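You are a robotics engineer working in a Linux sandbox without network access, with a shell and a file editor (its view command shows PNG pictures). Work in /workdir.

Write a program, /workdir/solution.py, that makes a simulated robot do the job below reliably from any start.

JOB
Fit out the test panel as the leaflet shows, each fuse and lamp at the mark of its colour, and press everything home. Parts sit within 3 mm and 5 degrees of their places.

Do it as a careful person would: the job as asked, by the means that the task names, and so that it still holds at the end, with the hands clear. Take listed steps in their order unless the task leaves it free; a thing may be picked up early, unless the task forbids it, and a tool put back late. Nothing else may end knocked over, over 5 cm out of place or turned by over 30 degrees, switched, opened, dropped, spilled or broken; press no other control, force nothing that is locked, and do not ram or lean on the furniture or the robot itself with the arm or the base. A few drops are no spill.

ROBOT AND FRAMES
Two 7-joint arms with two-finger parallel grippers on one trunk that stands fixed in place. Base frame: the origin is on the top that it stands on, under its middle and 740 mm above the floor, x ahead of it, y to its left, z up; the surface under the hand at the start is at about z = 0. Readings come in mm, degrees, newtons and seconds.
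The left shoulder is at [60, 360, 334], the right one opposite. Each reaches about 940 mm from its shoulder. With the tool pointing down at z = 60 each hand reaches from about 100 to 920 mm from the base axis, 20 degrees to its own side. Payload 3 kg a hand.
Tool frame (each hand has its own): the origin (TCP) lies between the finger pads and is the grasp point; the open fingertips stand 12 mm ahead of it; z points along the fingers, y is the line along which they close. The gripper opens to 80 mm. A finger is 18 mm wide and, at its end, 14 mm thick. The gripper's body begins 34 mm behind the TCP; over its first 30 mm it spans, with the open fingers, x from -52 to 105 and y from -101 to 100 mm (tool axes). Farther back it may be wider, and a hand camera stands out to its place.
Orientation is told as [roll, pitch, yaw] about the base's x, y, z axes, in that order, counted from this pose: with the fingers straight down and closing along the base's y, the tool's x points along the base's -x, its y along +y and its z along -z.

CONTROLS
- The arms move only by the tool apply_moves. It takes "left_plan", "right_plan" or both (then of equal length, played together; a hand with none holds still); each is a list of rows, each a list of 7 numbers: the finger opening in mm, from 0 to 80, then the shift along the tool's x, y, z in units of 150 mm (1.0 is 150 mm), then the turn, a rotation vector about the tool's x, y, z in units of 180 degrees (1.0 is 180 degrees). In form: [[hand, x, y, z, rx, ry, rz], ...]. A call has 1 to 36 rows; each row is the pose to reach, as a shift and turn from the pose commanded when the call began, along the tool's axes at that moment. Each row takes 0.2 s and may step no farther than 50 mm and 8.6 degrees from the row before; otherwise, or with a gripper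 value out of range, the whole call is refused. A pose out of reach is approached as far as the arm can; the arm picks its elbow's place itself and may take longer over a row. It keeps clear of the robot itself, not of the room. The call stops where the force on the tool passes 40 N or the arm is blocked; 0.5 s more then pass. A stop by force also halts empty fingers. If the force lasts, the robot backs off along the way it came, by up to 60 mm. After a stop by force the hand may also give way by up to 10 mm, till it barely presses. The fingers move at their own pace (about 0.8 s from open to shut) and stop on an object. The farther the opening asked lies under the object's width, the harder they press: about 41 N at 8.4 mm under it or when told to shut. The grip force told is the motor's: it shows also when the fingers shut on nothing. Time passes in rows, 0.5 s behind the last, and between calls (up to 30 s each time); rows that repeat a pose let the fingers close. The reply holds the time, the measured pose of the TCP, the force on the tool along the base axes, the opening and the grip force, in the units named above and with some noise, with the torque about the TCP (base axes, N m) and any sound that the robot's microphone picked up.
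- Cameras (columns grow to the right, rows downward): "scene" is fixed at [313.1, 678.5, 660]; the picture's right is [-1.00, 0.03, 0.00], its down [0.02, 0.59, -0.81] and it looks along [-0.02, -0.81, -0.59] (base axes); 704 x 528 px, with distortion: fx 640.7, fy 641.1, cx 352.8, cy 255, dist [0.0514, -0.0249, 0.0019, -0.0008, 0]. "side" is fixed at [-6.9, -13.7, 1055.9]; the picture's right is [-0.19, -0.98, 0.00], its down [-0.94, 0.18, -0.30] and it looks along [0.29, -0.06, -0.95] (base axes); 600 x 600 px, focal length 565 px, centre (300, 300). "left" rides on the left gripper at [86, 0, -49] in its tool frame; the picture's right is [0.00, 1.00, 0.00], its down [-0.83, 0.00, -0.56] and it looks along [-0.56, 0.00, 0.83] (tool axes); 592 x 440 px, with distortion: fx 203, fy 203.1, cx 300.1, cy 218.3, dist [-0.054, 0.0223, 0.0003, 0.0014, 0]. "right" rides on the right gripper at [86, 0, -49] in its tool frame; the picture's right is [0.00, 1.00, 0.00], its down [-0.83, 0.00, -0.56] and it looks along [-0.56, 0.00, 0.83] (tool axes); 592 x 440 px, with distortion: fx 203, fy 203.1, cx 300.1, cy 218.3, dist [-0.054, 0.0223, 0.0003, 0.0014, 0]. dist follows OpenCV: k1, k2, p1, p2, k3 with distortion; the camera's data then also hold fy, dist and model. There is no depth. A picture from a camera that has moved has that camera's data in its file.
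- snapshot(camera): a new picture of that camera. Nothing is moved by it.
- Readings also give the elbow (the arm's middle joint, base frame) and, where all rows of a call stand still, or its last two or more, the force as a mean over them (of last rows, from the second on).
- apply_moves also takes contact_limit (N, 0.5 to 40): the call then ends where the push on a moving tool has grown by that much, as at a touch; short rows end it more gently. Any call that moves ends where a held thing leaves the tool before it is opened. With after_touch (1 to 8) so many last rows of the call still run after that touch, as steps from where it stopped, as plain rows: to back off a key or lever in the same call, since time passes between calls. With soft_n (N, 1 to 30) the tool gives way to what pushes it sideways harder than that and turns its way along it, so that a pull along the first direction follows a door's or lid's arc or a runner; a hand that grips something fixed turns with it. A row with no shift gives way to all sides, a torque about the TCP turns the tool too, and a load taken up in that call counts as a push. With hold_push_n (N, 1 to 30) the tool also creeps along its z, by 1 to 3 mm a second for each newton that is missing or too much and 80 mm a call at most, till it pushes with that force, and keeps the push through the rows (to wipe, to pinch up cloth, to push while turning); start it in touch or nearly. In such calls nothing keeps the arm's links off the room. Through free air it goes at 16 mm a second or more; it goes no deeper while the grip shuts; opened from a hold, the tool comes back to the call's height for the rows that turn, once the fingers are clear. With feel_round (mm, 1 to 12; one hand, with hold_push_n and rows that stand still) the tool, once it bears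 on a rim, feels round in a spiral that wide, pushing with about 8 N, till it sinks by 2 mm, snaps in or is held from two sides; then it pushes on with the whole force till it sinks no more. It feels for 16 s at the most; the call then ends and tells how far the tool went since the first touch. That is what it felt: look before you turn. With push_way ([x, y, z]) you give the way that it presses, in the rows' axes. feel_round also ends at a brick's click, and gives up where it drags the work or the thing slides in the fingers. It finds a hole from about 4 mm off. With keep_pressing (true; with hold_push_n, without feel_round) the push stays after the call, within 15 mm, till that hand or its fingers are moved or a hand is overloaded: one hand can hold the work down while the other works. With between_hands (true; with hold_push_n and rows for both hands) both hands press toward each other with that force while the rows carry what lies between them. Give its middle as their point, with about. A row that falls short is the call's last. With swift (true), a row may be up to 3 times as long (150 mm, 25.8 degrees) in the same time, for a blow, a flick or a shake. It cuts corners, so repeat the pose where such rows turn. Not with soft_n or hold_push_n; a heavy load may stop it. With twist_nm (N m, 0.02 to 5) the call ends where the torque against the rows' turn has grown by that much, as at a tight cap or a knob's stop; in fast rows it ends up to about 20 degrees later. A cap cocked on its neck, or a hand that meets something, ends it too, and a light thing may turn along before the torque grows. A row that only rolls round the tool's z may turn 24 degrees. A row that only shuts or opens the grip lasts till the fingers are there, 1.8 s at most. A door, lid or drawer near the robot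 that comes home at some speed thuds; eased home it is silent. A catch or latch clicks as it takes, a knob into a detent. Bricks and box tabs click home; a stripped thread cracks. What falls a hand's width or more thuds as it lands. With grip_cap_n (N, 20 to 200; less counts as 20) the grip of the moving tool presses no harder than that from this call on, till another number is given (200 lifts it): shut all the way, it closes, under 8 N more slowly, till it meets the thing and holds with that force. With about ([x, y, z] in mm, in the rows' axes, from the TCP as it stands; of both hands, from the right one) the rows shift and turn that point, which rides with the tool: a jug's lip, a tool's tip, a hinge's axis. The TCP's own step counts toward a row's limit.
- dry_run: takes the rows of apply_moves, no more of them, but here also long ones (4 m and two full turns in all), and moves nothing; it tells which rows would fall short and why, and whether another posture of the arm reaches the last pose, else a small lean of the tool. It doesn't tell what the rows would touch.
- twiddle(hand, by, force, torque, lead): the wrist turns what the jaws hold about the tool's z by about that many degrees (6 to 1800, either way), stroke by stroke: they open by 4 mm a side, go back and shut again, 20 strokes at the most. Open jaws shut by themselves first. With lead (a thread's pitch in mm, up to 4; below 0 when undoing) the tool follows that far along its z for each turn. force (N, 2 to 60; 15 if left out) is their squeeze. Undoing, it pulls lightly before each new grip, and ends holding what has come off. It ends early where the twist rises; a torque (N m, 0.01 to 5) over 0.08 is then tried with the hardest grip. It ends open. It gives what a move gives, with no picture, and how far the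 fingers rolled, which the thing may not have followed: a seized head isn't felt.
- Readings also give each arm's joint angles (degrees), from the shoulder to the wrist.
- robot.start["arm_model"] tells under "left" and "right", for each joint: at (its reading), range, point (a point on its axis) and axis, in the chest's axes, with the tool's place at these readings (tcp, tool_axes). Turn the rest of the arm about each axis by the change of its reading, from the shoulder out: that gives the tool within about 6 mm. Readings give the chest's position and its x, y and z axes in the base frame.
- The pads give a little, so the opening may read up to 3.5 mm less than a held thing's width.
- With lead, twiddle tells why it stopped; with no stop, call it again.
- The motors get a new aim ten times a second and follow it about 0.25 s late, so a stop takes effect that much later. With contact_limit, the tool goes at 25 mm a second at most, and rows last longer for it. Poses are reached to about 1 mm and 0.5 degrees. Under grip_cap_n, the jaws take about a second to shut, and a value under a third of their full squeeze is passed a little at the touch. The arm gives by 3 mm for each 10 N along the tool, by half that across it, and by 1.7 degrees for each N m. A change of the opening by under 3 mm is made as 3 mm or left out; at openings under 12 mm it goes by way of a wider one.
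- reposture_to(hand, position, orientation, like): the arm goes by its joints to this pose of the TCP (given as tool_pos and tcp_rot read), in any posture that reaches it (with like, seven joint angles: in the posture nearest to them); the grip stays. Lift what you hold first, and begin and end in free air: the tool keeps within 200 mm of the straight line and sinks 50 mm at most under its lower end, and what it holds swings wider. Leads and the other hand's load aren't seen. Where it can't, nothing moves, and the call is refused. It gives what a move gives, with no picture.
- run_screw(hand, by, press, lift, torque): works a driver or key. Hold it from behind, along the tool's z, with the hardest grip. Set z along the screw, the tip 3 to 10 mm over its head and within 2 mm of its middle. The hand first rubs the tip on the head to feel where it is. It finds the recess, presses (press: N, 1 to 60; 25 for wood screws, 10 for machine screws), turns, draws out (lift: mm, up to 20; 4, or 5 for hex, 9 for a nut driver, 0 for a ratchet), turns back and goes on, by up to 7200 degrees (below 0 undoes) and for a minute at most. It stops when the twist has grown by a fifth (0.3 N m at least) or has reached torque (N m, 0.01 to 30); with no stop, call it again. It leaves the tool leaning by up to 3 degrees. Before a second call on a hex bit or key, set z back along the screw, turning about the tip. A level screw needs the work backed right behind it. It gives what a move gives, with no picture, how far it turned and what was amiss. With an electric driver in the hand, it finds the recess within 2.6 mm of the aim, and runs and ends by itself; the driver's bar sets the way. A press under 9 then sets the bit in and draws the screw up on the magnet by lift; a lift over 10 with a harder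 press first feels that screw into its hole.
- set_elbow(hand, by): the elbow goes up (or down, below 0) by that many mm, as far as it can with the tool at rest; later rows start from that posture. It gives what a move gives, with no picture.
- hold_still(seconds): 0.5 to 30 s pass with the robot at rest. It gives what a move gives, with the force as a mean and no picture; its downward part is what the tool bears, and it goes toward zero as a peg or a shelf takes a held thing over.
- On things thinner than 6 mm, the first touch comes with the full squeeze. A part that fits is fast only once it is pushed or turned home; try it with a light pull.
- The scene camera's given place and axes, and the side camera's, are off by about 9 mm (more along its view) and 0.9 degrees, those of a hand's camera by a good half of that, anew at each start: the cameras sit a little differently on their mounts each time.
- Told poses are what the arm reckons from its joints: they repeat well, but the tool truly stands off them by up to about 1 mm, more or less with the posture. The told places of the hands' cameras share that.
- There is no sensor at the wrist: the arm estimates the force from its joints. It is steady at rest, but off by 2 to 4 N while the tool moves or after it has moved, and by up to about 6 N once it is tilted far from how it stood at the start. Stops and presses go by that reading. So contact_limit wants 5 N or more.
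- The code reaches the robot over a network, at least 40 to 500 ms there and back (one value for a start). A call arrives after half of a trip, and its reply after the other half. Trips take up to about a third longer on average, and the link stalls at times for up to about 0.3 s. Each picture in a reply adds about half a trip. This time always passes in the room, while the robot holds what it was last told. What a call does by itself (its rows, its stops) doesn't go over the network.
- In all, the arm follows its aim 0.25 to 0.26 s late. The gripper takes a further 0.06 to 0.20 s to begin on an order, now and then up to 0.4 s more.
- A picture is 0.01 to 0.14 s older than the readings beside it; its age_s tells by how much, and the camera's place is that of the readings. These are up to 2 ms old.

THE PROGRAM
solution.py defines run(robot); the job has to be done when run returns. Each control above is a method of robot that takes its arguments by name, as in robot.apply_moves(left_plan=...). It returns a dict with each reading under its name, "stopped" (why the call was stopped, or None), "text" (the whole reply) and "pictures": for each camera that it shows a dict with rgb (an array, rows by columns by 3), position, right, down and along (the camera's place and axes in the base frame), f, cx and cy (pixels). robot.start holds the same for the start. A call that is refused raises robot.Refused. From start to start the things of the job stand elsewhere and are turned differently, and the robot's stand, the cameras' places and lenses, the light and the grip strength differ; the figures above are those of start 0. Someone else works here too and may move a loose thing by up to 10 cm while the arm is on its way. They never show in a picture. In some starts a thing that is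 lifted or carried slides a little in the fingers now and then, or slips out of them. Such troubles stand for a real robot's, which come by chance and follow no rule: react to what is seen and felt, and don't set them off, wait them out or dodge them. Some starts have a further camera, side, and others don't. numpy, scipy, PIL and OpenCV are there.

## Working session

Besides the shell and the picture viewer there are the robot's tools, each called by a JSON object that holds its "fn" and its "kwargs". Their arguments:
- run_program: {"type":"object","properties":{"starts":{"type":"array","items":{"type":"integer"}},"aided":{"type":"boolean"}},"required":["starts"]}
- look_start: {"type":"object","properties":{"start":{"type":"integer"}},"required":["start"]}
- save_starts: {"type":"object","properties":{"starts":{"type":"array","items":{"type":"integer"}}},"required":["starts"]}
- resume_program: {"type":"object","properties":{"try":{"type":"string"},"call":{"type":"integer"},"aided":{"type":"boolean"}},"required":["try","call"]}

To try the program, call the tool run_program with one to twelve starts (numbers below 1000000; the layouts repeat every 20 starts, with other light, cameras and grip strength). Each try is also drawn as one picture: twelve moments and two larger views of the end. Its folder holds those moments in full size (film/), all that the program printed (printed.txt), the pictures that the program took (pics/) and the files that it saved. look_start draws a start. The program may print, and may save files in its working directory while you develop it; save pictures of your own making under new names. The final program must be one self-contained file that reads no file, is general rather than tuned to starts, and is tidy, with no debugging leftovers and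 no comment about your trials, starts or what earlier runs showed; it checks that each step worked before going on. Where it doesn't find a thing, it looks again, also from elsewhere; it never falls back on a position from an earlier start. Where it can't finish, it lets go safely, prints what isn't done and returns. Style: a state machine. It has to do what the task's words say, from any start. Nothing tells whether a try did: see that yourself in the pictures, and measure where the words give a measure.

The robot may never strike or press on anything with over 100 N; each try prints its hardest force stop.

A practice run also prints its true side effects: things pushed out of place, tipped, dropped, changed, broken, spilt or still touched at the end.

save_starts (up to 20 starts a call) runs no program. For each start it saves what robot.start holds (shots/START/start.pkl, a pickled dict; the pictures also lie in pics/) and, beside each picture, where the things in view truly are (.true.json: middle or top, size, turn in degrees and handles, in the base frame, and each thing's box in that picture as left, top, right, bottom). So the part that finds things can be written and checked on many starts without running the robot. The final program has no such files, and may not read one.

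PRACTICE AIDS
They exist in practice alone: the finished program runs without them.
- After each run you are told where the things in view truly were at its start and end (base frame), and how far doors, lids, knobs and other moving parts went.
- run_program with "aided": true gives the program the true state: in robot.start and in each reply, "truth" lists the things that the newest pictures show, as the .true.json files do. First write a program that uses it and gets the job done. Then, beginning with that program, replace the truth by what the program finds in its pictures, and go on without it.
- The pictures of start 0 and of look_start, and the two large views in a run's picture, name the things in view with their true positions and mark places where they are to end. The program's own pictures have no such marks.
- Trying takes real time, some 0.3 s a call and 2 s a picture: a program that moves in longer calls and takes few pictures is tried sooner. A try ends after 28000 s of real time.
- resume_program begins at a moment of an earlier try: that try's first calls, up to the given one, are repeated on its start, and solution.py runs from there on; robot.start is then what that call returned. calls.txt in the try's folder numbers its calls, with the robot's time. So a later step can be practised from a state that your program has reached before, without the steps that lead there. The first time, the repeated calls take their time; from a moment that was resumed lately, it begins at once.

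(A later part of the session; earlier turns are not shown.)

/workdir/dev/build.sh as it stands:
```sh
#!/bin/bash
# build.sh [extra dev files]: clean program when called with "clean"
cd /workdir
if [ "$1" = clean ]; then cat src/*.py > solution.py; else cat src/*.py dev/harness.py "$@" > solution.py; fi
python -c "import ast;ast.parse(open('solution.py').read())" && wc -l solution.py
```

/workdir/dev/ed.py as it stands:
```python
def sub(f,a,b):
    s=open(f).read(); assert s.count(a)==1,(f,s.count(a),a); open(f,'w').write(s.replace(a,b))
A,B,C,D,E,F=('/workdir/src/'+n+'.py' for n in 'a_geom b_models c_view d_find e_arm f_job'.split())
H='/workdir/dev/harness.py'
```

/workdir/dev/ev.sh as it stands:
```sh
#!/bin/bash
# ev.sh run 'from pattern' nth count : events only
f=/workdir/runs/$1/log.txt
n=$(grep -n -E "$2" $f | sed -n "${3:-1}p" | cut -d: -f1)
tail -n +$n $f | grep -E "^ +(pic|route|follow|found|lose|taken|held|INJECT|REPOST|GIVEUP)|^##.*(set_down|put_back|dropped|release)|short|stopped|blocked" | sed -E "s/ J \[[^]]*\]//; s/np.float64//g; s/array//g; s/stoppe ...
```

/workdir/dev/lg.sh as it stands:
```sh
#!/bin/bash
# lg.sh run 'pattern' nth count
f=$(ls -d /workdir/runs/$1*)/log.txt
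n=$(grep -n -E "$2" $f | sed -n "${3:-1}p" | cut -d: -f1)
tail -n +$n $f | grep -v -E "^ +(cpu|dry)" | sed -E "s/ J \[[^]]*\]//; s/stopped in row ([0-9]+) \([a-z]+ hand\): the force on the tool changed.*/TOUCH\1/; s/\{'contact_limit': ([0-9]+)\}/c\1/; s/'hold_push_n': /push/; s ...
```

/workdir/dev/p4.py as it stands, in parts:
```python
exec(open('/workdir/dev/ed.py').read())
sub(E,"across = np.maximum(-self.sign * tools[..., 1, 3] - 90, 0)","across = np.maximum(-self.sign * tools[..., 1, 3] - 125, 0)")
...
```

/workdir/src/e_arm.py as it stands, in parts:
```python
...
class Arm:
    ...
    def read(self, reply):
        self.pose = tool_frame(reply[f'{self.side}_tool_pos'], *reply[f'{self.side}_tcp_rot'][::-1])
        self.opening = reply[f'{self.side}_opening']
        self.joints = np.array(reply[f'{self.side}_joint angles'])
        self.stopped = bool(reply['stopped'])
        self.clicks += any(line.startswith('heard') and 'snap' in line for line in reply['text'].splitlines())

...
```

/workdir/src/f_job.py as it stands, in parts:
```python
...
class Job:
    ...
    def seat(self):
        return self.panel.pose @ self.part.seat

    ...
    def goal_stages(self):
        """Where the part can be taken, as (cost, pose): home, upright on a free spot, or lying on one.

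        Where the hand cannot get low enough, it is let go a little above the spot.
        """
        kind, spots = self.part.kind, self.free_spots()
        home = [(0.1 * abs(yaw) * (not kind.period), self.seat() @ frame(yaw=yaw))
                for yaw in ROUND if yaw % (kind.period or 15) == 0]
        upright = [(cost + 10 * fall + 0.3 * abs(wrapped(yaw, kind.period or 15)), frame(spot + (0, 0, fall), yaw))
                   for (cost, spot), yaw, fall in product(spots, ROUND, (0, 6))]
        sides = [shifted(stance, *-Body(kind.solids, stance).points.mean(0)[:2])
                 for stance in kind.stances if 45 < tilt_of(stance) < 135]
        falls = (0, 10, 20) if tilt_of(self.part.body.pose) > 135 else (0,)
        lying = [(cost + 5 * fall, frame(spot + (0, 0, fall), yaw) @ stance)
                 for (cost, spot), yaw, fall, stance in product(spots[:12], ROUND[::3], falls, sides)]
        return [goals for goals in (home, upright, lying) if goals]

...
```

{"fn": "run_program", "kwargs": {"starts": [12,9,0,14,15,16]}}

```text
start 12: the program ran to its end; ended at 549 s after 387 calls; force stops 0; side effects: none; picture: runs/021_start12/film.png
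truly, at the start (base frame, mm): big can capacitor middle [325.0, -355.0, 47.0], turned -90.0 degrees; small can capacitor middle [325.0, -435.0, 41.0], turned -90.0 degrees; red fuse middle [280.0, 159.0, 24.0], turned -90.0 degrees; yellow fuse middle [280.0, 94.0, 24.0], turned -90.0 degrees; blue fuse middle [280.0, 224.0, 24.0], turned -90.0 degrees; porcelain fuse cover middle [400.0, 225.0, 33.0], turned -90.0 degrees; porcelain fuse cover middle [400.0, 160.0, 33.0], turned -90.0 degrees; porcelain fuse cover middle [400.0, 95.0, 33.0], turned -90.0 degrees; red pilot lamp middle [205.0, 95.0, 31.0], turned -90.0 degrees; yellow pilot lamp middle [205.0, 225.0, 31.0], turned -90.0 degrees; blue pilot lamp middle [205.0, 160.0, 31.0], turned -90.0 degrees; mushroom knob middle [410.0, -395.0, 25.0], turned -90.0 degrees; plug-in relay middle [235.0, -355.0, 40.0], turned -90.0 degrees; plug-in relay middle [235.0, -435.0, 40.0], turned -90.0 degrees; test panel leaflet middle [595.0, -120.0, 133.0], turned -90.0 degrees; panel parts board middle [325.0, -120.0, 13.0], turned -90.0 degrees
truly, at the end (base frame, mm): big can capacitor middle [338.0, -179.0, 71.0], turned -75.0 degrees; small can capacitor middle [338.0, -242.0, 65.0], turned -75.0 degrees; red fuse middle [240.0, 2.0, 56.0], turned -90.0 degrees; yellow fuse middle [240.0, -56.0, 56.0], turned -90.0 degrees; blue fuse middle [241.0, -114.0, 56.0], turned -90.0 degrees; porcelain fuse cover middle [240.0, -56.0, 57.0], turned -90.0 degrees; porcelain fuse cover middle [240.0, -114.0, 57.0], turned -90.0 degrees; porcelain fuse cover middle [240.0, 2.0, 57.0], turned -90.0 degrees; red pilot lamp middle [338.0, 2.0, 56.0], turned -75.0 degrees; yellow pilot lamp middle [338.0, -56.0, 56.0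], turned -75.0 degrees; blue pilot lamp middle [338.0, -114.0, 56.0], turned -75.0 degrees; mushroom knob middle [278.0, -210.0, 59.0], turned -105.0 degrees; plug-in relay middle [219.0, -242.0, 65.0], turned -90.0 degrees; plug-in relay middle [218.0, -178.0, 65.0], turned -90.0 degrees; towel middle [123.0, 600.0, 20.0], its own corners [[53.0, 642.0, 1.0], [11.0, 548.0, 16.0], [268.0, 559.0, 1.0], [219.0, 688.0, 1.0]], 28% lying open; test panel middle [280.0, -120.0, 36.0], turned -90.0 degrees
All parts are fitted and pressed home.
: ZR

start 9: the program ran to its end; ended at 601 s after 392 calls; force stops 0; side effects: none; picture: runs/021_start9/film.png
truly, at the start (base frame, mm): big can capacitor middle [325.0, -355.0, 47.0], turned -90.0 degrees; small can capacitor middle [325.0, -435.0, 41.0], turned -90.0 degrees; red fuse middle [280.0, 159.0, 24.0], turned -90.0 degrees; yellow fuse middle [280.0, 94.0, 24.0], turned -90.0 degrees; blue fuse middle [280.0, 224.0, 24.0], turned -90.0 degrees; porcelain fuse cover middle [400.0, 225.0, 33.0], turned -90.0 degrees; porcelain fuse cover middle [400.0, 160.0, 33.0], turned -90.0 degrees; porcelain fuse cover middle [400.0, 95.0, 33.0], turned -90.0 degrees; red pilot lamp middle [205.0, 95.0, 31.0], turned -90.0 degrees; yellow pilot lamp middle [205.0, 225.0, 31.0], turned -90.0 degrees; blue pilot lamp middle [205.0, 160.0, 31.0], turned -90.0 degrees; mushroom knob middle [410.0, -395.0, 25.0], turned -90.0 degrees; plug-in relay middle [235.0, -355.0, 40.0], turned -90.0 degrees; plug-in relay middle [235.0, -435.0, 40.0], turned -90.0 degrees; test panel leaflet middle [595.0, -120.0, 133.0], turned -90.0 degrees; test panel middle [280.0, -120.0, 36.0], turned -90.0 degrees
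truly, at the end (base frame, mm): big can capacitor middle [338.0, -178.0, 71.0], turned -75.0 degrees; small can capacitor middle [338.0, -242.0, 65.0], turned -74.0 degrees; red fuse middle [241.0, 2.0, 56.0], turned -90.0 degrees; yellow fuse middle [241.0, -56.0, 56.0], turned -90.0 degrees; blue fuse middle [241.0, -114.0, 56.0], turned -90.0 degrees; porcelain fuse cover middle [240.0, -56.0, 57.0], turned -89.0 degrees; porcelain fuse cover middle [240.0, -114.0, 57.0], turned -89.0 degrees; porcelain fuse cover middle [240.0, 2.0, 57.0], turned -89.0 degrees; red pilot lamp middle [338.0, 2.0, 56.0], turned -75.0 degrees; yellow pilot lamp middle [338.0, -56.0, 56.0], turned -111.0 degrees; blue pilot lamp middle [338.0, -114.0, 56.0], turned -75.0 degrees; mushroom knob middle [278.0, -210.0, 59.0], turned -105.0 degrees; plug-in relay middle [219.0, -242.0, 65.0], turned -90.0 degrees; plug-in relay middle [218.0, -178.0, 65.0], turned -90.0 degrees; towel middle [123.0, 600.0, 20.0], its own corners [[53.0, 642.0, 1.0], [11.0, 548.0, 16.0], [268.0, 559.0, 1.0], [219.0, 688.0, 1.0]], 28% lying open; test panel middle [280.0, -120.0, 36.0], turned -90.0 degrees
All parts are fitted and pressed home.
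blue fuse: PA+=
: ZR

start 0: the program ran to its end; ended at 559 s after 401 calls; force stops 0; side effects: none; picture: runs/021_start0/film.png
truly, at the start (base frame, mm): big can capacitor middle [325.0, -355.0, 47.0], turned -90.0 degrees; small can capacitor middle [325.0, -435.0, 41.0], turned -90.0 degrees; red fuse middle [280.0, 159.0, 24.0], turned -90.0 degrees; yellow fuse middle [280.0, 94.0, 24.0], turned -90.0 degrees; blue fuse middle [280.0, 224.0, 24.0], turned -90.0 degrees; porcelain fuse cover middle [400.0, 225.0, 33.0], turned -90.0 degrees; porcelain fuse cover middle [400.0, 160.0, 33.0], turned -90.0 degrees; porcelain fuse cover middle [400.0, 95.0, 33.0], turned -90.0 degrees; red pilot lamp middle [205.0, 95.0, 31.0], turned -90.0 degrees; yellow pilot lamp middle [205.0, 225.0, 31.0], turned -90.0 degrees; blue pilot lamp middle [205.0, 160.0, 31.0], turned -90.0 degrees; mushroom knob middle [410.0, -395.0, 25.0], turned -90.0 degrees; plug-in relay middle [235.0, -355.0, 40.0], turned -90.0 degrees; plug-in relay middle [235.0, -435.0, 40.0], turned -90.0 degrees; test panel leaflet middle [599.0, -98.0, 133.0], turned -91.0 degrees; panel parts board middle [325.0, -120.0, 13.0], turned -90.0 degrees
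truly, at the end (base frame, mm): big can capacitor middle [338.0, -178.0, 71.0], turned -75.0 degrees; small can capacitor middle [338.0, -242.0, 65.0], turned -75.0 degrees; red fuse middle [241.0, 2.0, 56.0], turned -90.0 degrees; yellow fuse middle [240.0, -56.0, 56.0], turned -90.0 degrees; blue fuse middle [241.0, -114.0, 56.0], turned -90.0 degrees; porcelain fuse cover middle [240.0, 2.0, 57.0], turned -90.0 degrees; porcelain fuse cover middle [240.0, -114.0, 57.0], turned -90.0 degrees; porcelain fuse cover middle [240.0, -56.0, 57.0], turned -90.0 degrees; red pilot lamp middle [338.0, 2.0, 56.0], turned -60.0 degrees; yellow pilot lamp middle [338.0, -56.0, 56.0], turned -74.0 degrees; blue pilot lamp middle [338.0, -114.0, 56.0], turned -74.0 degrees; mushroom knob middle [278.0, -210.0, 59.0], turned -105.0 degrees; plug-in relay middle [218.0, -242.0, 65.0], turned -90.0 degrees; plug-in relay middle [218.0, -178.0, 65.0], turned -90.0 degrees; towel middle [123.0, 600.0, 20.0], its own corners [[53.0, 642.0, 1.0], [11.0, 548.0, 16.0], [268.0, 559.0, 1.0], [219.0, 688.0, 1.0]], 28% lying open; test panel middle [280.0, -120.0, 36.0], turned -90.0 degrees
All parts are fitted and pressed home.
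blue fuse: PA!PS+=
: ZR

start 14: the program ran to its end; ended at 532 s after 385 calls; force stops 0; side effects: none; picture: runs/021_start14/film.png
truly, at the start (base frame, mm): big can capacitor middle [325.0, -355.0, 47.0], turned -90.0 degrees; small can capacitor middle [325.0, -435.0, 41.0], turned -90.0 degrees; red fuse middle [280.0, 159.0, 24.0], turned -90.0 degrees; yellow fuse middle [280.0, 94.0, 24.0], turned -90.0 degrees; blue fuse middle [280.0, 224.0, 24.0], turned -90.0 degrees; porcelain fuse cover middle [400.0, 225.0, 33.0], turned -90.0 degrees; porcelain fuse cover middle [400.0, 160.0, 33.0], turned -90.0 degrees; porcelain fuse cover middle [400.0, 95.0, 33.0], turned -90.0 degrees; red pilot lamp middle [205.0, 95.0, 31.0], turned -90.0 degrees; yellow pilot lamp middle [205.0, 225.0, 31.0], turned -90.0 degrees; blue pilot lamp middle [205.0, 160.0, 31.0], turned -90.0 degrees; mushroom knob middle [410.0, -395.0, 25.0], turned -90.0 degrees; plug-in relay middle [235.0, -355.0, 40.0], turned -90.0 degrees; plug-in relay middle [235.0, -435.0, 40.0], turned -90.0 degrees; test panel leaflet middle [595.0, -120.0, 133.0], turned -90.0 degrees; panel parts board middle [325.0, -120.0, 13.0], turned -90.0 degrees
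truly, at the end (base frame, mm): big can capacitor middle [338.0, -178.0, 71.0], turned -75.0 degrees; small can capacitor middle [338.0, -242.0, 65.0], turned -75.0 degrees; red fuse middle [241.0, 2.0, 56.0], turned -90.0 degrees; yellow fuse middle [241.0, -56.0, 56.0], turned -90.0 degrees; blue fuse middle [241.0, -114.0, 56.0], turned -90.0 degrees; porcelain fuse cover middle [240.0, -56.0, 57.0], turned -90.0 degrees; porcelain fuse cover middle [240.0, -114.0, 57.0], turned -90.0 degrees; porcelain fuse cover middle [240.0, 2.0, 57.0], turned -90.0 degrees; red pilot lamp middle [338.0, 2.0, 56.0], turned -60.0 degrees; yellow pilot lamp middle [338.0, -56.0, 56.0], turned -105.0 degrees; blue pilot lamp middle [338.0, -114.0, 56.0], turned -76.0 degrees; mushroom knob middle [278.0, -210.0, 59.0], turned -105.0 degrees; plug-in relay middle [218.0, -242.0, 65.0], turned -90.0 degrees; plug-in relay middle [218.0, -178.0, 65.0], turned -90.0 degrees; towel middle [123.0, 600.0, 20.0], its own corners [[53.0, 643.0, 1.0], [10.0, 548.0, 16.0], [268.0, 559.0, 1.0], [219.0, 689.0, 1.0]], 28% lying open; test panel middle [280.0, -120.0, 36.0], turned -90.0 degrees
All parts are fitted and pressed home.
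small capacitor: PRAGLC=
: ZR

start 15: the program ran to its end; ended at 829 s after 475 calls; force stops 1, the hardest at 40 N; side effects: none; picture: runs/021_start15/film.png
truly, at the start (base frame, mm): big can capacitor middle [325.0, -355.0, 47.0], turned -90.0 degrees; small can capacitor middle [325.0, -435.0, 41.0], turned -90.0 degrees; red fuse middle [280.0, 159.0, 24.0], turned -90.0 degrees; yellow fuse middle [280.0, 94.0, 24.0], turned -90.0 degrees; blue fuse middle [280.0, 224.0, 24.0], turned -90.0 degrees; porcelain fuse cover middle [400.0, 225.0, 33.0], turned -90.0 degrees; porcelain fuse cover middle [400.0, 160.0, 33.0], turned -90.0 degrees; porcelain fuse cover middle [400.0, 95.0, 33.0], turned -90.0 degrees; red pilot lamp middle [205.0, 95.0, 31.0], turned -90.0 degrees; yellow pilot lamp middle [205.0, 225.0, 31.0], turned -90.0 degrees; blue pilot lamp middle [205.0, 160.0, 31.0], turned -90.0 degrees; mushroom knob middle [410.0, -395.0, 25.0], turned -90.0 degrees; plug-in relay middle [235.0, -355.0, 40.0], turned -90.0 degrees; plug-in relay middle [235.0, -435.0, 40.0], turned -90.0 degrees; test panel leaflet middle [595.0, -120.0, 133.0], turned -90.0 degrees; panel parts board middle [325.0, -120.0, 13.0], turned -90.0 degrees
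truly, at the end (base frame, mm): big can capacitor middle [337.0, -178.0, 71.0], turned -75.0 degrees; small can capacitor middle [338.0, -242.0, 65.0], turned -75.0 degrees; red fuse middle [240.0, 2.0, 56.0], turned -90.0 degrees; yellow fuse middle [240.0, -56.0, 56.0], turned -90.0 degrees; blue fuse middle [240.0, -114.0, 56.0], turned -90.0 degrees; porcelain fuse cover middle [240.0, -56.0, 57.0], turned 90.0 degrees; porcelain fuse cover middle [240.0, -114.0, 57.0], turned -90.0 degrees; porcelain fuse cover middle [240.0, 2.0, 57.0], turned -90.0 degrees; red pilot lamp middle [338.0, 2.0, 56.0], turned -60.0 degrees; yellow pilot lamp middle [338.0, -56.0, 56.0], turned -65.0 degrees; blue pilot lamp middle [338.0, -114.0, 56.0], turned -74.0 degrees; mushroom knob middle [278.0, -210.0, 59.0], turned -105.0 degrees; plug-in relay middle [218.0, -242.0, 65.0], turned -90.0 degrees; plug-in relay middle [218.0, -178.0, 65.0], turned -90.0 degrees; test panel middle [280.0, -120.0, 36.0], turned -90.0 degrees; towel middle [123.0, 600.0, 20.0], its own corners [[53.0, 642.0, 1.0], [11.0, 548.0, 16.0], [268.0, 559.0, 1.0], [219.0, 688.0, 1.0]], 28% lying open
All parts are fitted and pressed home.
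yellow fuse: PA+=
fuse cover: +XPS(374,132,38 t55 h-88~)PAGPRAGLCD+=
fuse cover: PA+=
: ZR

start 16: the program ran to its end; ended at 728 s after 402 calls; force stops 0; side effects: none; picture: runs/021_start16/film.png
truly, at the start (base frame, mm): big can capacitor middle [325.0, -355.0, 47.0], turned -90.0 degrees; small can capacitor middle [325.0, -435.0, 41.0], turned -90.0 degrees; red fuse middle [280.0, 159.0, 24.0], turned -90.0 degrees; yellow fuse middle [280.0, 94.0, 24.0], turned -90.0 degrees; blue fuse middle [280.0, 224.0, 24.0], turned -90.0 degrees; porcelain fuse cover middle [400.0, 225.0, 33.0], turned -90.0 degrees; porcelain fuse cover middle [400.0, 160.0, 33.0], turned -90.0 degrees; porcelain fuse cover middle [400.0, 95.0, 33.0], turned -90.0 degrees; red pilot lamp middle [205.0, 95.0, 31.0], turned -90.0 degrees; yellow pilot lamp middle [205.0, 225.0, 31.0], turned -90.0 degrees; blue pilot lamp middle [205.0, 160.0, 31.0], turned -90.0 degrees; mushroom knob middle [410.0, -395.0, 25.0], turned -90.0 degrees; plug-in relay middle [235.0, -355.0, 40.0], turned -90.0 degrees; plug-in relay middle [235.0, -435.0, 40.0], turned -90.0 degrees; test panel leaflet middle [595.0, -120.0, 133.0], turned -90.0 degrees; panel parts board middle [325.0, -120.0, 13.0], turned -90.0 degrees
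truly, at the end (base frame, mm): big can capacitor middle [338.0, -178.0, 71.0], turned -119.0 degrees; small can capacitor middle [338.0, -242.0, 65.0], turned -74.0 degrees; red fuse middle [240.0, 2.0, 56.0], turned -90.0 degrees; yellow fuse middle [241.0, -56.0, 56.0], turned -90.0 degrees; blue fuse middle [241.0, -114.0, 56.0], turned -90.0 degrees; porcelain fuse cover middle [240.0, -56.0, 57.0], turned -90.0 degrees; porcelain fuse cover middle [240.0, -114.0, 57.0], turned -90.0 degrees; porcelain fuse cover middle [240.0, 2.0, 57.0], turned -90.0 degrees; red pilot lamp middle [338.0, 2.0, 56.0], turned -75.0 degrees; yellow pilot lamp middle [338.0, -56.0, 56.0], turned -76.0 degrees; blue pilot lamp middle [338.0, -114.0, 56.0], turned -75.0 degrees; mushroom knob middle [278.0, -210.0, 59.0], turned -105.0 degrees; plug-in relay middle [218.0, -242.0, 65.0], turned -90.0 degrees; plug-in relay middle [218.0, -178.0, 65.0], turned -90.0 degrees; towel middle [123.0, 600.0, 20.0], its own corners [[53.0, 642.0, 1.0], [11.0, 548.0, 16.0], [268.0, 559.0, 1.0], [219.0, 688.0, 1.0]], 28% lying open; test panel middle [280.0, -120.0, 36.0], turned -90.0 degrees
All parts are fitted and pressed home.
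relay: +R=
```

View /workdir/runs/021_start15/film.png

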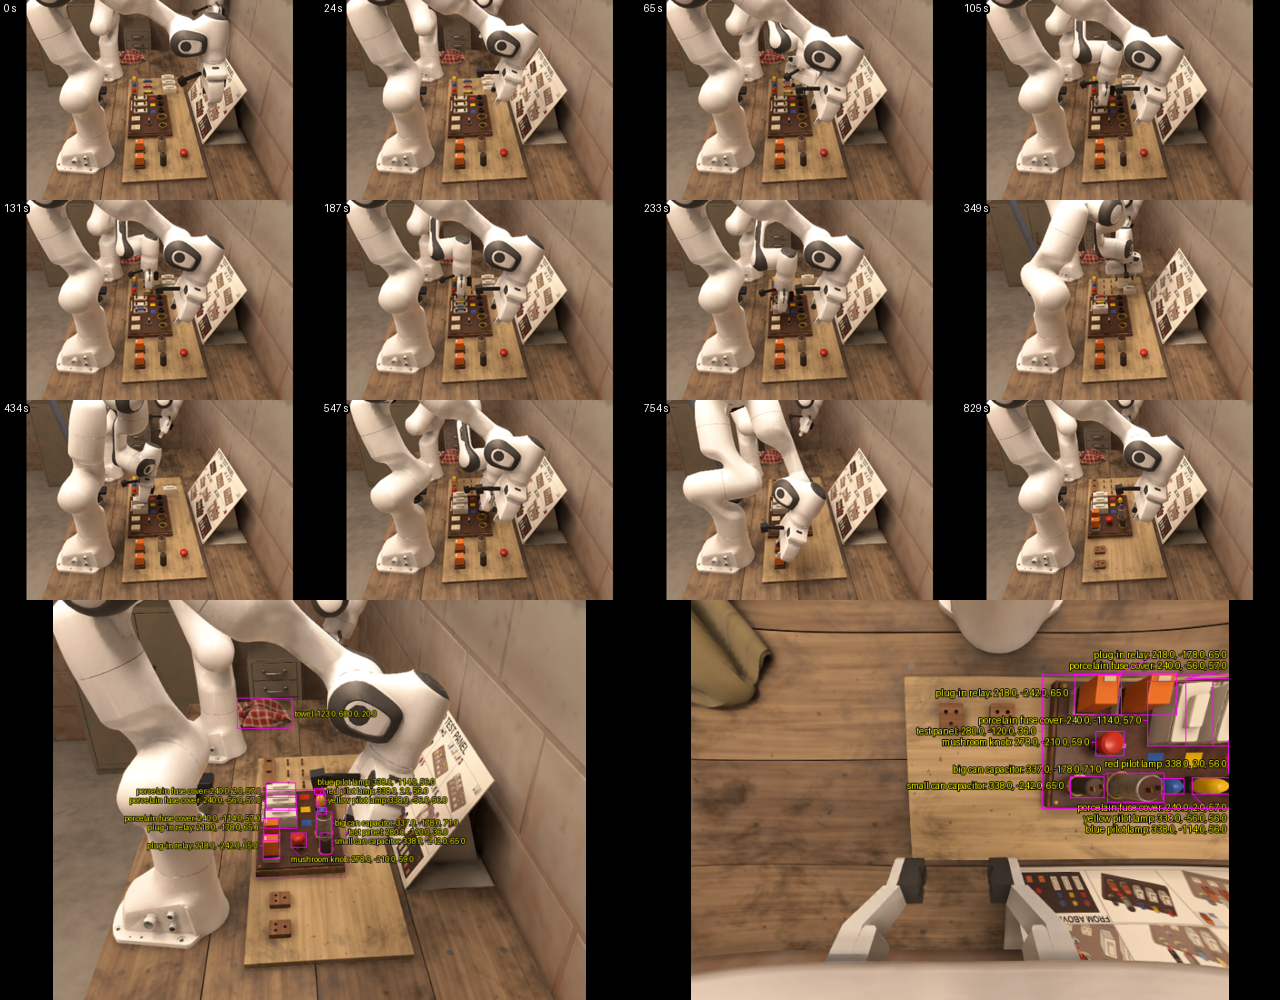

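```bash
cd /workdir && ls pics | head -50; cat dev/r.py; dev/ev.sh 021_start15 'fuse cover dropped' 1 50
```

```text
a.png
all_scene0.png
all_scene1.png
all_side0.png
all_side1.png
b.png
e1_L0.png
e1_L1.png
e1_L2.png
e1_L3.png
e1_L4.png
e1_L5.png
e1_L6.png
e1_L7.png
e1_L8.png
e1_R0.png
e1_R1.png
e1_R2.png
e1_R3.png
e1_R4.png
e1_R5.png
e1_R6.png
e1_R7.png
leaf_a.png
leaf_b.png
import pickle,glob,sys,time,types
exec(''.join(open(f).read() for f in sorted(glob.glob('/workdir/src/*.py'))))
np.set_printoptions(precision=2,suppress=True,linewidth=170)
_L={}
def logof(run):
    if run not in _L: _L[run]=pickle.load(open(glob.glob(f'/workdir/runs/{run}*/log.pkl')[0] if '_' not in run else f'/workdir/runs/{run}/log.pkl','rb'))
    return _L[run]
def restore(run,i):
    tag,r=logof(run)[i]; s=r['job']; j=Job.__new__(Job)
    side,p=list(r['pictures'].items())[0]
    j.panel=Body(fittings(s['marks']),s['panel']); j.parts=parts_list(s['marks']); j.holders=[Body(j.parts[k].kind.holder,p) for k,p in s.get('holders',[])]; j.board=Body([BOARD],s.get('board',s['panel'])); j.lost_near=None; j.failed=[]
    for q,(pose,level,home) in zip(j.parts,s['parts']): q.body=None if pose is None else Body(q.kind.solids,pose); q.home=home; q.body and setattr(q.body,"level",level)
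    j.part=None if s['part'] is None else j.parts[s['part']]; j.held=s['held']
    j.arm=types.SimpleNamespace(opening=s['opening'],side=side)
    v=View(p,Camera(*s['cams'][side]),s['opening']); v.raw=p['rgb']; v.tag=tag; v.i=i; v.truth=r.get('truth')
    return j,v
def tags(run,*words): return [i for i,(t,r) in enumerate(logof(run)) if all(w in t for w in words) and r.get('job')]
def draw(v,bodies,others=(),size=400,pad=10,centre=None,r=None,gap=2.5,text=''):
    u=[v.project(placed(b.pose,outline(v,b,others,gap).points)) for b in bodies];u=np.vstack(u)
    c=(u.min(0)+u.max(0))/2 if centre is None else np.array(centre);r=r or np.ptp(u,axis=0).max()/2+pad;sc=size/(2*r)
    A=np.array([[-sc,0,size/2+sc*c[0]],[0,-sc,size/2+sc*c[1]]])
    im=cv2.warpAffine(v.raw[...,::-1].copy(),A,(size,size),flags=cv2.INTER_CUBIC)
    for q in u@A[:,:2].T+A[:,2]: cv2.rectangle(im,(int(q[0]),int(q[1])),(int(q[0])+1,int(q[1])+1),(0,255,0),-1)
    cv2.putText(im,f'{v.i} {text}',(3,12),0,0.45,(255,255,255),1)
    return im
def sheet(ims,n=4,f='/workdir/pics/a.png'):
    ims=list(ims);ims+=[ims[0]*0]*(-len(ims)%n)
    cv2.imwrite(f,np.vstack([np.hstack(ims[i:i+n]) for i in range(0,len(ims),n)]))
def six(T): return np.r_[T[:3,3],Rotation.from_matrix(T[:3,:3]).as_rotvec(degrees=True)]
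## fuse cover dropped
 found fuse cover (374,132,38 t55 h-88~)
 route (374,132,38 t55 h-88~) stage 1 dry 8 effort 1112 ('left',73,80,([374,129,39,92,-5,-0]),([354,381,25,-90,50,0]))
51: follow 3 (373,132,38 t56 h-88~) off 0.69 score 0.86
 REPOSTURE left 
 route (373,132,38 t56 h-88~) stage 1 dry 12 effort 1100 ('right',73,80,([374,129,40,92,-1,-0]),([358,-619,25,-90,55,0]))
55: follow 3 (373,131,39 t55 h-88~) off 0.96 score 0.85
56: taken score 0.59
57: held True [19.5 0.7 -15.2 42.7 -43.1 -82.1]
## fuse cover set_down
58: held True [-1.4 1.2 -26.9 -0.2 0. -89.7]
 mv 209 r 12 c6 [357. -620.6 25.7] [-0.9 55.2 -90.3] F [1.6 -2. -1.7] w 73.30 TOUCH12
 route (358,-619,20 t0 h-180~) stage 0 dry 3 effort 142 ('right',34,48,([358,-619,31,0,15,0]),([241,-55,67,0,15,0]))
61: follow 3 (357,-618,22 t0 h-180) off 2.45 score 0.85
62: follow 1 (357,-618,22 t0 h-179) off 0.14 score 0.93
63: taken score 0.88
64: held True [-0.2 1.5 -31.6 -0.2 -0. -179.7]
65: held True [-0.1 1.6 -31.6 0.1 0.4 -179.9]
66: held True [-0. 1.3 -31.6 0.2 -0.2 -179.7]
 mv 237 r 16 c6 [241. -56.2 76.6] [-0.4 15. 0.2] F [0.3 -1.2 1.3] w 33.90 TOUCH13
 mv 238 r 14 {'hold_push_n': 24,'soft_n': 3} [239.8 -57. 67.6] [-0.2 14.9 0.4] F [0.7 0.3 -2.8] w 33.90 heard: snap | stops so far: 1,the hardest at 4
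## fuse cover release
 route (400,96,34 t0 h-180~) stage 0 dry 3 effort 137 ('right',34,48,([400,96,45,0,15,0]),([240,2,68,0,15,-0]))
70: follow 3 (401,92,33 t0 h178) off 4.93 score 0.98
71: follow 1 (402,92,33 t0 h178) off 0.30 score 1.04
 route (402,92,33 t0 h178) stage 0 dry 3 effort 137 ('right',34,48,([402,92,43,-2,15,0]),([240,2,68,0,15,-0]))
72: follow 1 (401,92,33 t0 h178) off 0.37 score 1.03
73: taken score 0.97
74: held True [0.1 1.2 -32.1 -0.3 -0.1 -179.9]
75: held True [0.1 1.2 -32.2 -0.2 -0.3 -179.9]
76: held True [0.2 1.4 -32.2 -0.1 -0.1 180. ]
 mv 271 r 15 c6 [240.5 0.4 79.5] [0.2 15. 0.4] F [0.3 0. -2.1] w 33.90 stops so far: 1,the hardest at 40 N | TOUCH11
## fuse cover release
 route (206,160,41 t0 h-0) stage 0 dry 5 effort 181 ('left',21,35,([206,160,42,-15,20,-0]),([339,-113,68,1,20,-0]))
78: follow 1 (206,161,41 t0 h-0) off 0.78 score 0.85
79: taken score 0.89
80: held True [-0.6 0.1 -30.9 -0. 0. 14.9]
81: held True [-0.8 0.2 -30.9 0. 0.2 14.9]
82: held True [-1. 0.2 -30.9 0. 0.4 14.9]
 mv 300 l 10 c6 [339.8 -113.9 77.8] [0. 19.5 0.5] F [0.4 0.6 0. ] w 20.30 stops so far: 1,the hardest at 40 N | TOUCH6
## blue lamp release
 route (206,225,41 t0 h-0) stage 0 dry 3 effort 209 ('left',21,35,([207,225,45,-0,30,-0]),([340,-55,70,0,30,-0]))
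84: follow 1 (206,225,41 t0 h-0) off 0.66 score 0.85
85: taken score 0.83
86: held True [-2. 0.2 -34.2 -0. 0.4 0.4]
87: held True [-2.1 -0. -34.3 -0.3 0.4 0.4]
88: held True [-2.1 -0.1 -33.8 -0.3 0.3 0.4]
 mv 323 l 10 c6 [340.5 -55.4 80.8] [0.2 29. 0.4] F [0.4 -0.1 -0.4] w 20.60 stops so far: 1,the hardest at 40 N | TOUCH6
## yellow lamp release
 route (206,95,41 t0 h0) stage 0 dry 3 effort 199 ('left',21,35,([206,95,42,-30,15,-0]),([338,3,67,0,15,-0]))
```

View /workdir/pics/leaf_a.png

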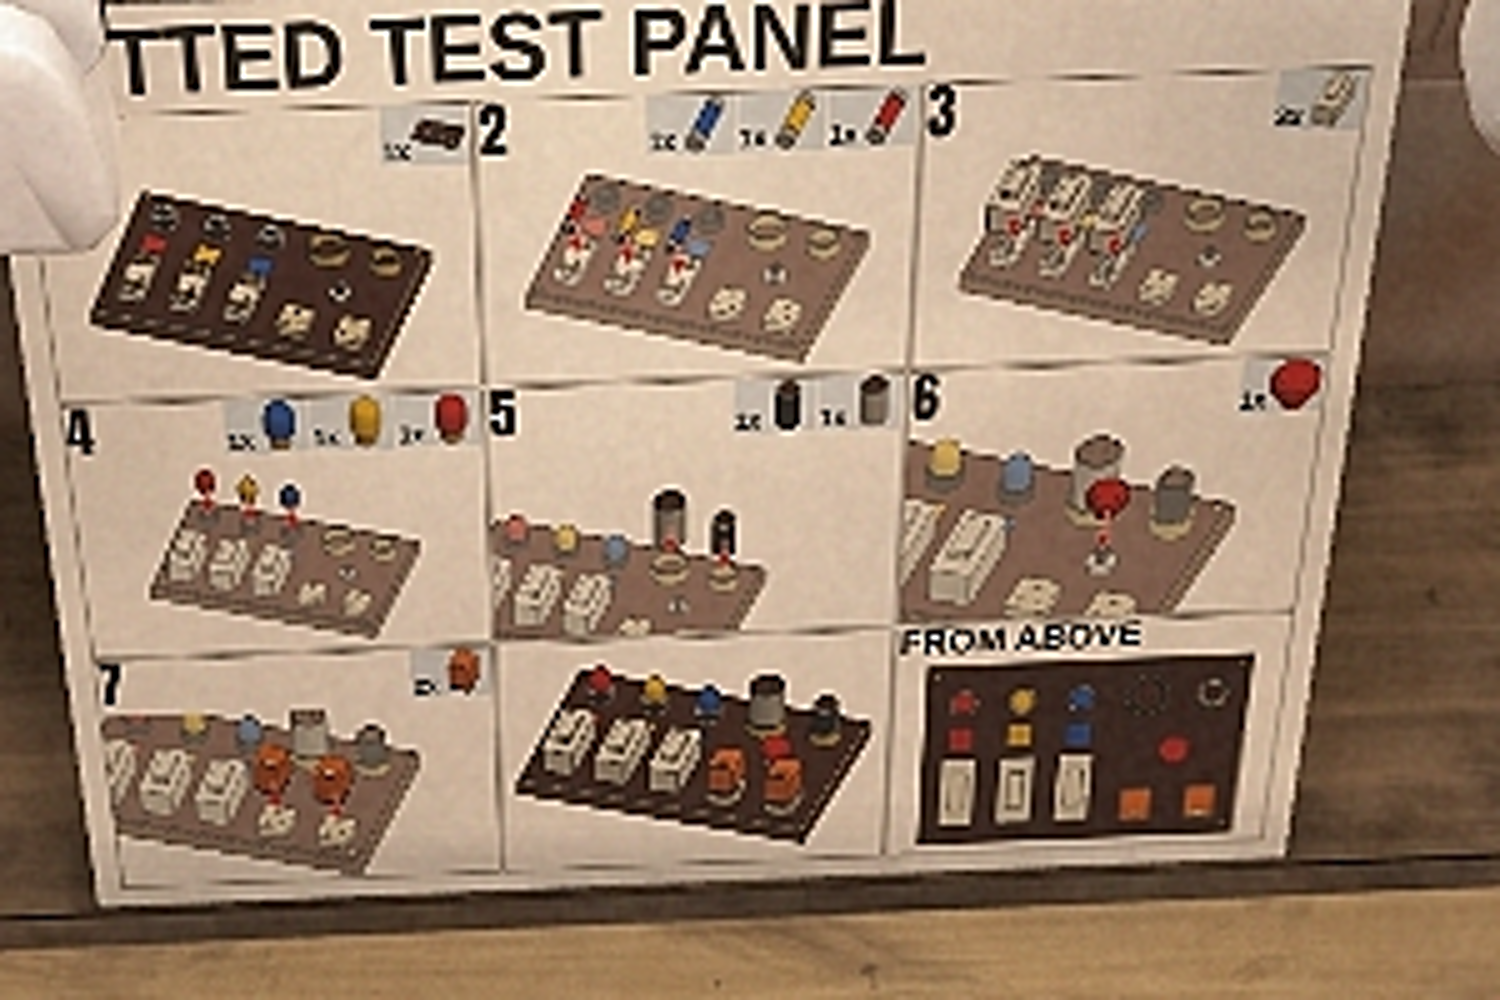

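```bash
cd /workdir && dev/lg.sh 021_start15 'fuse cover dropped' 1 42 170; grep -n -B3 -A3 "hardest at 40" runs/021_start15/log.txt | head -12 | cut -c1-260
```

```text
## fuse cover dropped t 255.60
 mv 155 l 4 [331.6 103.3 166.9] [0.5 14.8 0.2] F [0.6 0.6 -0.9] w 0 
## fuse cover plan t 257.70
## fuse cover search t 257.70
 mv 156 l 3 [371.7 43.4 170.2] [0.1 25.1 -0.1] F [0.6 0.3 -0.6] w 80 
 mv 158 l 3 [422. 103.3 169.8] [0. 25.1 -0.1] F [0.6 0.2 -0.3] w 80 
 mv 160 l 3 [371.8 163.1 170.2] [0. 25. 0.] F [1.3 -0.1 0. ] w 80 
 found fuse cover (374,132,38 t55 h-88~)
## fuse cover plan t 263.10
 route (374,132,38 t55 h-88~) stage 1 dry 8 effort 1112 ('left', 73, 80, ([374., 129., 39., 92., -5., -0.]), ([354., 381., 25., -90., 50., 0.]))
## fuse cover approach t 263.10
 mv 170 l 16 [374.1 129.3 84. ] [0. 5. 92.5] F [0.8 0.1 1. ] w 80 
 mv 172 l 2 [403.8 130.9 82.1] [0. 5. 92.5] F [-0.3 0.2 0.9] w 80 
 mv 174 l 3 [344.3 128.6 82.4] [-0.1 5. 92.5] F [1.2 0.7 1.4] w 80 
51: follow 3 (373,132,38 t56 h-88~) off 0.69 score 0.86
## fuse cover grasp t 286.40
 mv 176 l 3 [373.6 128.7 83.5] [-0.3 -5.7 92. ] F [0.5 0.9 0.9] w 80 
 mv 177 l 10 c10 [373.6 128.4 40.4] [-0.4 -5.7 92.1] F [0.1 0.6 1.7] w 80 
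 mv 179 l 4 [373.3 128.6 83.1] [-0.4 -5.7 92. ] F [0.3 1. 1.5] w 80 
## fuse cover plan t 309.60
 mv 182 l 7 [373.1 128.5 240. ] [-0.4 -5.7 92.1] F [0.7 -0.7 0.7] w 80 
 mv 183 l 18 [370.8 420.2 239.8] [-0.2 25.1 -0.4] F [0.8 0.3 -0.5] w 80 
 mv 184 l 2 [370.8 420.2 239.7] [-0.2 25.1 -0.3] F [0.8 0.3 -0.4] w 80 
 REPOSTURE left 
 route (373,132,38 t56 h-88~) stage 1 dry 12 effort 1100 ('right', 73, 80, ([374., 129., 40., 92., -1., -0.]), ([358., -619., 25., -90., 55., 0.]))
## fuse cover approach t 324.10
 mv 192 r 16 [371.3 128.5 91.1] [0.2 5.1 92. ] F [0.6 -0.5 0. ] w 80 
 mv 194 r 2 [403.3 129.6 83.3] [-0.3 5.1 92. ] F [0.3 -0.5 0.2] w 80 
 mv 196 r 3 [344. 128.4 83.1] [0. 5. 91.9] F [0.7 -1.6 -0.6] w 80 
55: follow 3 (373,131,39 t55 h-88~) off 0.96 score 0.85
## fuse cover grasp t 334
 mv 198 r 2 [373.6 128.2 83.9] [-0.4 -0.1 91.7] F [-0.4 -0.4 0. ] w 80 
 mv 199 r 10 c10 [372.8 128.3 41.1] [-0.5 0. 91.8] F [0. 0. 0.5] w 80 
 mv 201 r 3 [372.9 128.3 41.2] [-0.5 -0.1 91.7] F [-0.1 -0.1 0.5] w 73.30 
 off_seat [227.5 -18.4 55.2] sup 0.54
 taken score 0.59
## fuse cover lift t 354.10
 mv 202 r 6 c9 [373.2 128.9 58.5] [-0.5 -0.1 91.7] F [0.2 -0.8 -2.2] w 73.30 
 mv 203 r 4 [372.7 128.3 136.9] [-0.5 -0.1 91.7] F [1.4 -1.3 -1.9] w 73.30 
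57: held True [19.5 0.7 -15.2 42.7 -43.1 -82.1]
## fuse cover carry t 357.80
 mv 205 r 17 [365.3 -246.2 137. ] [-0.2 27.7 0.8] F [-0.3 -1.5 0.1] w 73.30 
460-   cpu 1.66
461-## fuse cover press t 430.30 call 236
462-     mv 237 r 16 {'contact_limit': 6} [241.  -56.2  76.6] [-0.4 15.   0.2] F [ 0.3 -1.2  1.3] w 33.90 J [-10  13  61 158   0  25  51] stopped in row 13 (right hand): the force on the tool changed by as much as was asked; the commanded pose now lies on the 
463:     mv 238 r 14 {'hold_push_n': 24, 'soft_n': 3} [239.8 -57.   67.6] [-0.2 14.9  0.4] F [ 0.7  0.3 -2.8] w 33.90 J [ -6  15  57 158  -3  23  53] heard: snap | stops so far: 1, the hardest at 40 N | stopped in row 5 (right hand): the force on the tool pass
464-   off_seat [0.8 0.5 0.4] sup 0.48
465:     mv 239 r 6 {'hold_push_n': 5, 'soft_n': 3} [239.8 -57.   67.5] [-0.2 15.3  0.3] F [-2.5 -2.7  9.2] w 33.90 J [ -6  15  57 158  -2  24  53] stops so far: 1, the hardest at 40 N
466-   cpu 0.01
467-## fuse cover release t 437.40 call 239
468:     mv 240 r 3  [239.8 -57.   67.5] [-0.2 15.4  0.2] F [-0.2  0.  -0.2] w 41.90 J [ -6  15  57 158  -2  24  53] stops so far: 1, the hardest at 40 N
469:     mv 241 r 4  [240.  -56.6 101.5] [-0.5 15.8 -0.4] F [-0.2  0.4 -0.2] w 41.90 J [-23   4  78 158  16  31  41] stops so far: 1, the hardest at 40 N
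470-   cpu 0.01
471-## fuse cover verify t 441.50 call 241
```

```bash
cd /workdir && cat > dev/p5.py <<'EOF'
exec(open('/workdir/dev/ed.py').read())
sub(F,"home = [(0.1 * abs(yaw) * (not kind.period), self.seat()","home = [(abs(yaw) * (not kind.period), self.seat()")
EOF
python dev/p5.py && dev/build.sh && python dev/y2.py 0 1 6 7 8 9 10 11
```

```text
1729 solution.py
blue lamp (205,160,42 t0 h0) | 0l w21+14 [0,25]>[339,-114,71,0,25] 1s
yellow lamp (205,225,42 t0 h0) | 0l w21+14 [0,30]>[340,-56,71,0,30] 1s
red lamp (205,95,42 t0 h0) | 0l w21+14 [-15,10]>[338,2,68,-15,10] 1s
small capacitor (325,-435,45 t0 h0) | 0r w26+14 [-15,15]>[338,-242,74,-15,15] 1s
big capacitor (325,-355,53 t0 h0) | 0r w35+14 [-15,15]>[338,-178,86,-15,15] 1s
knob (410,-395,30 t0 h0) | 0r w31+14 [-15,15]>[280,-210,77,-15,15] 4s
```

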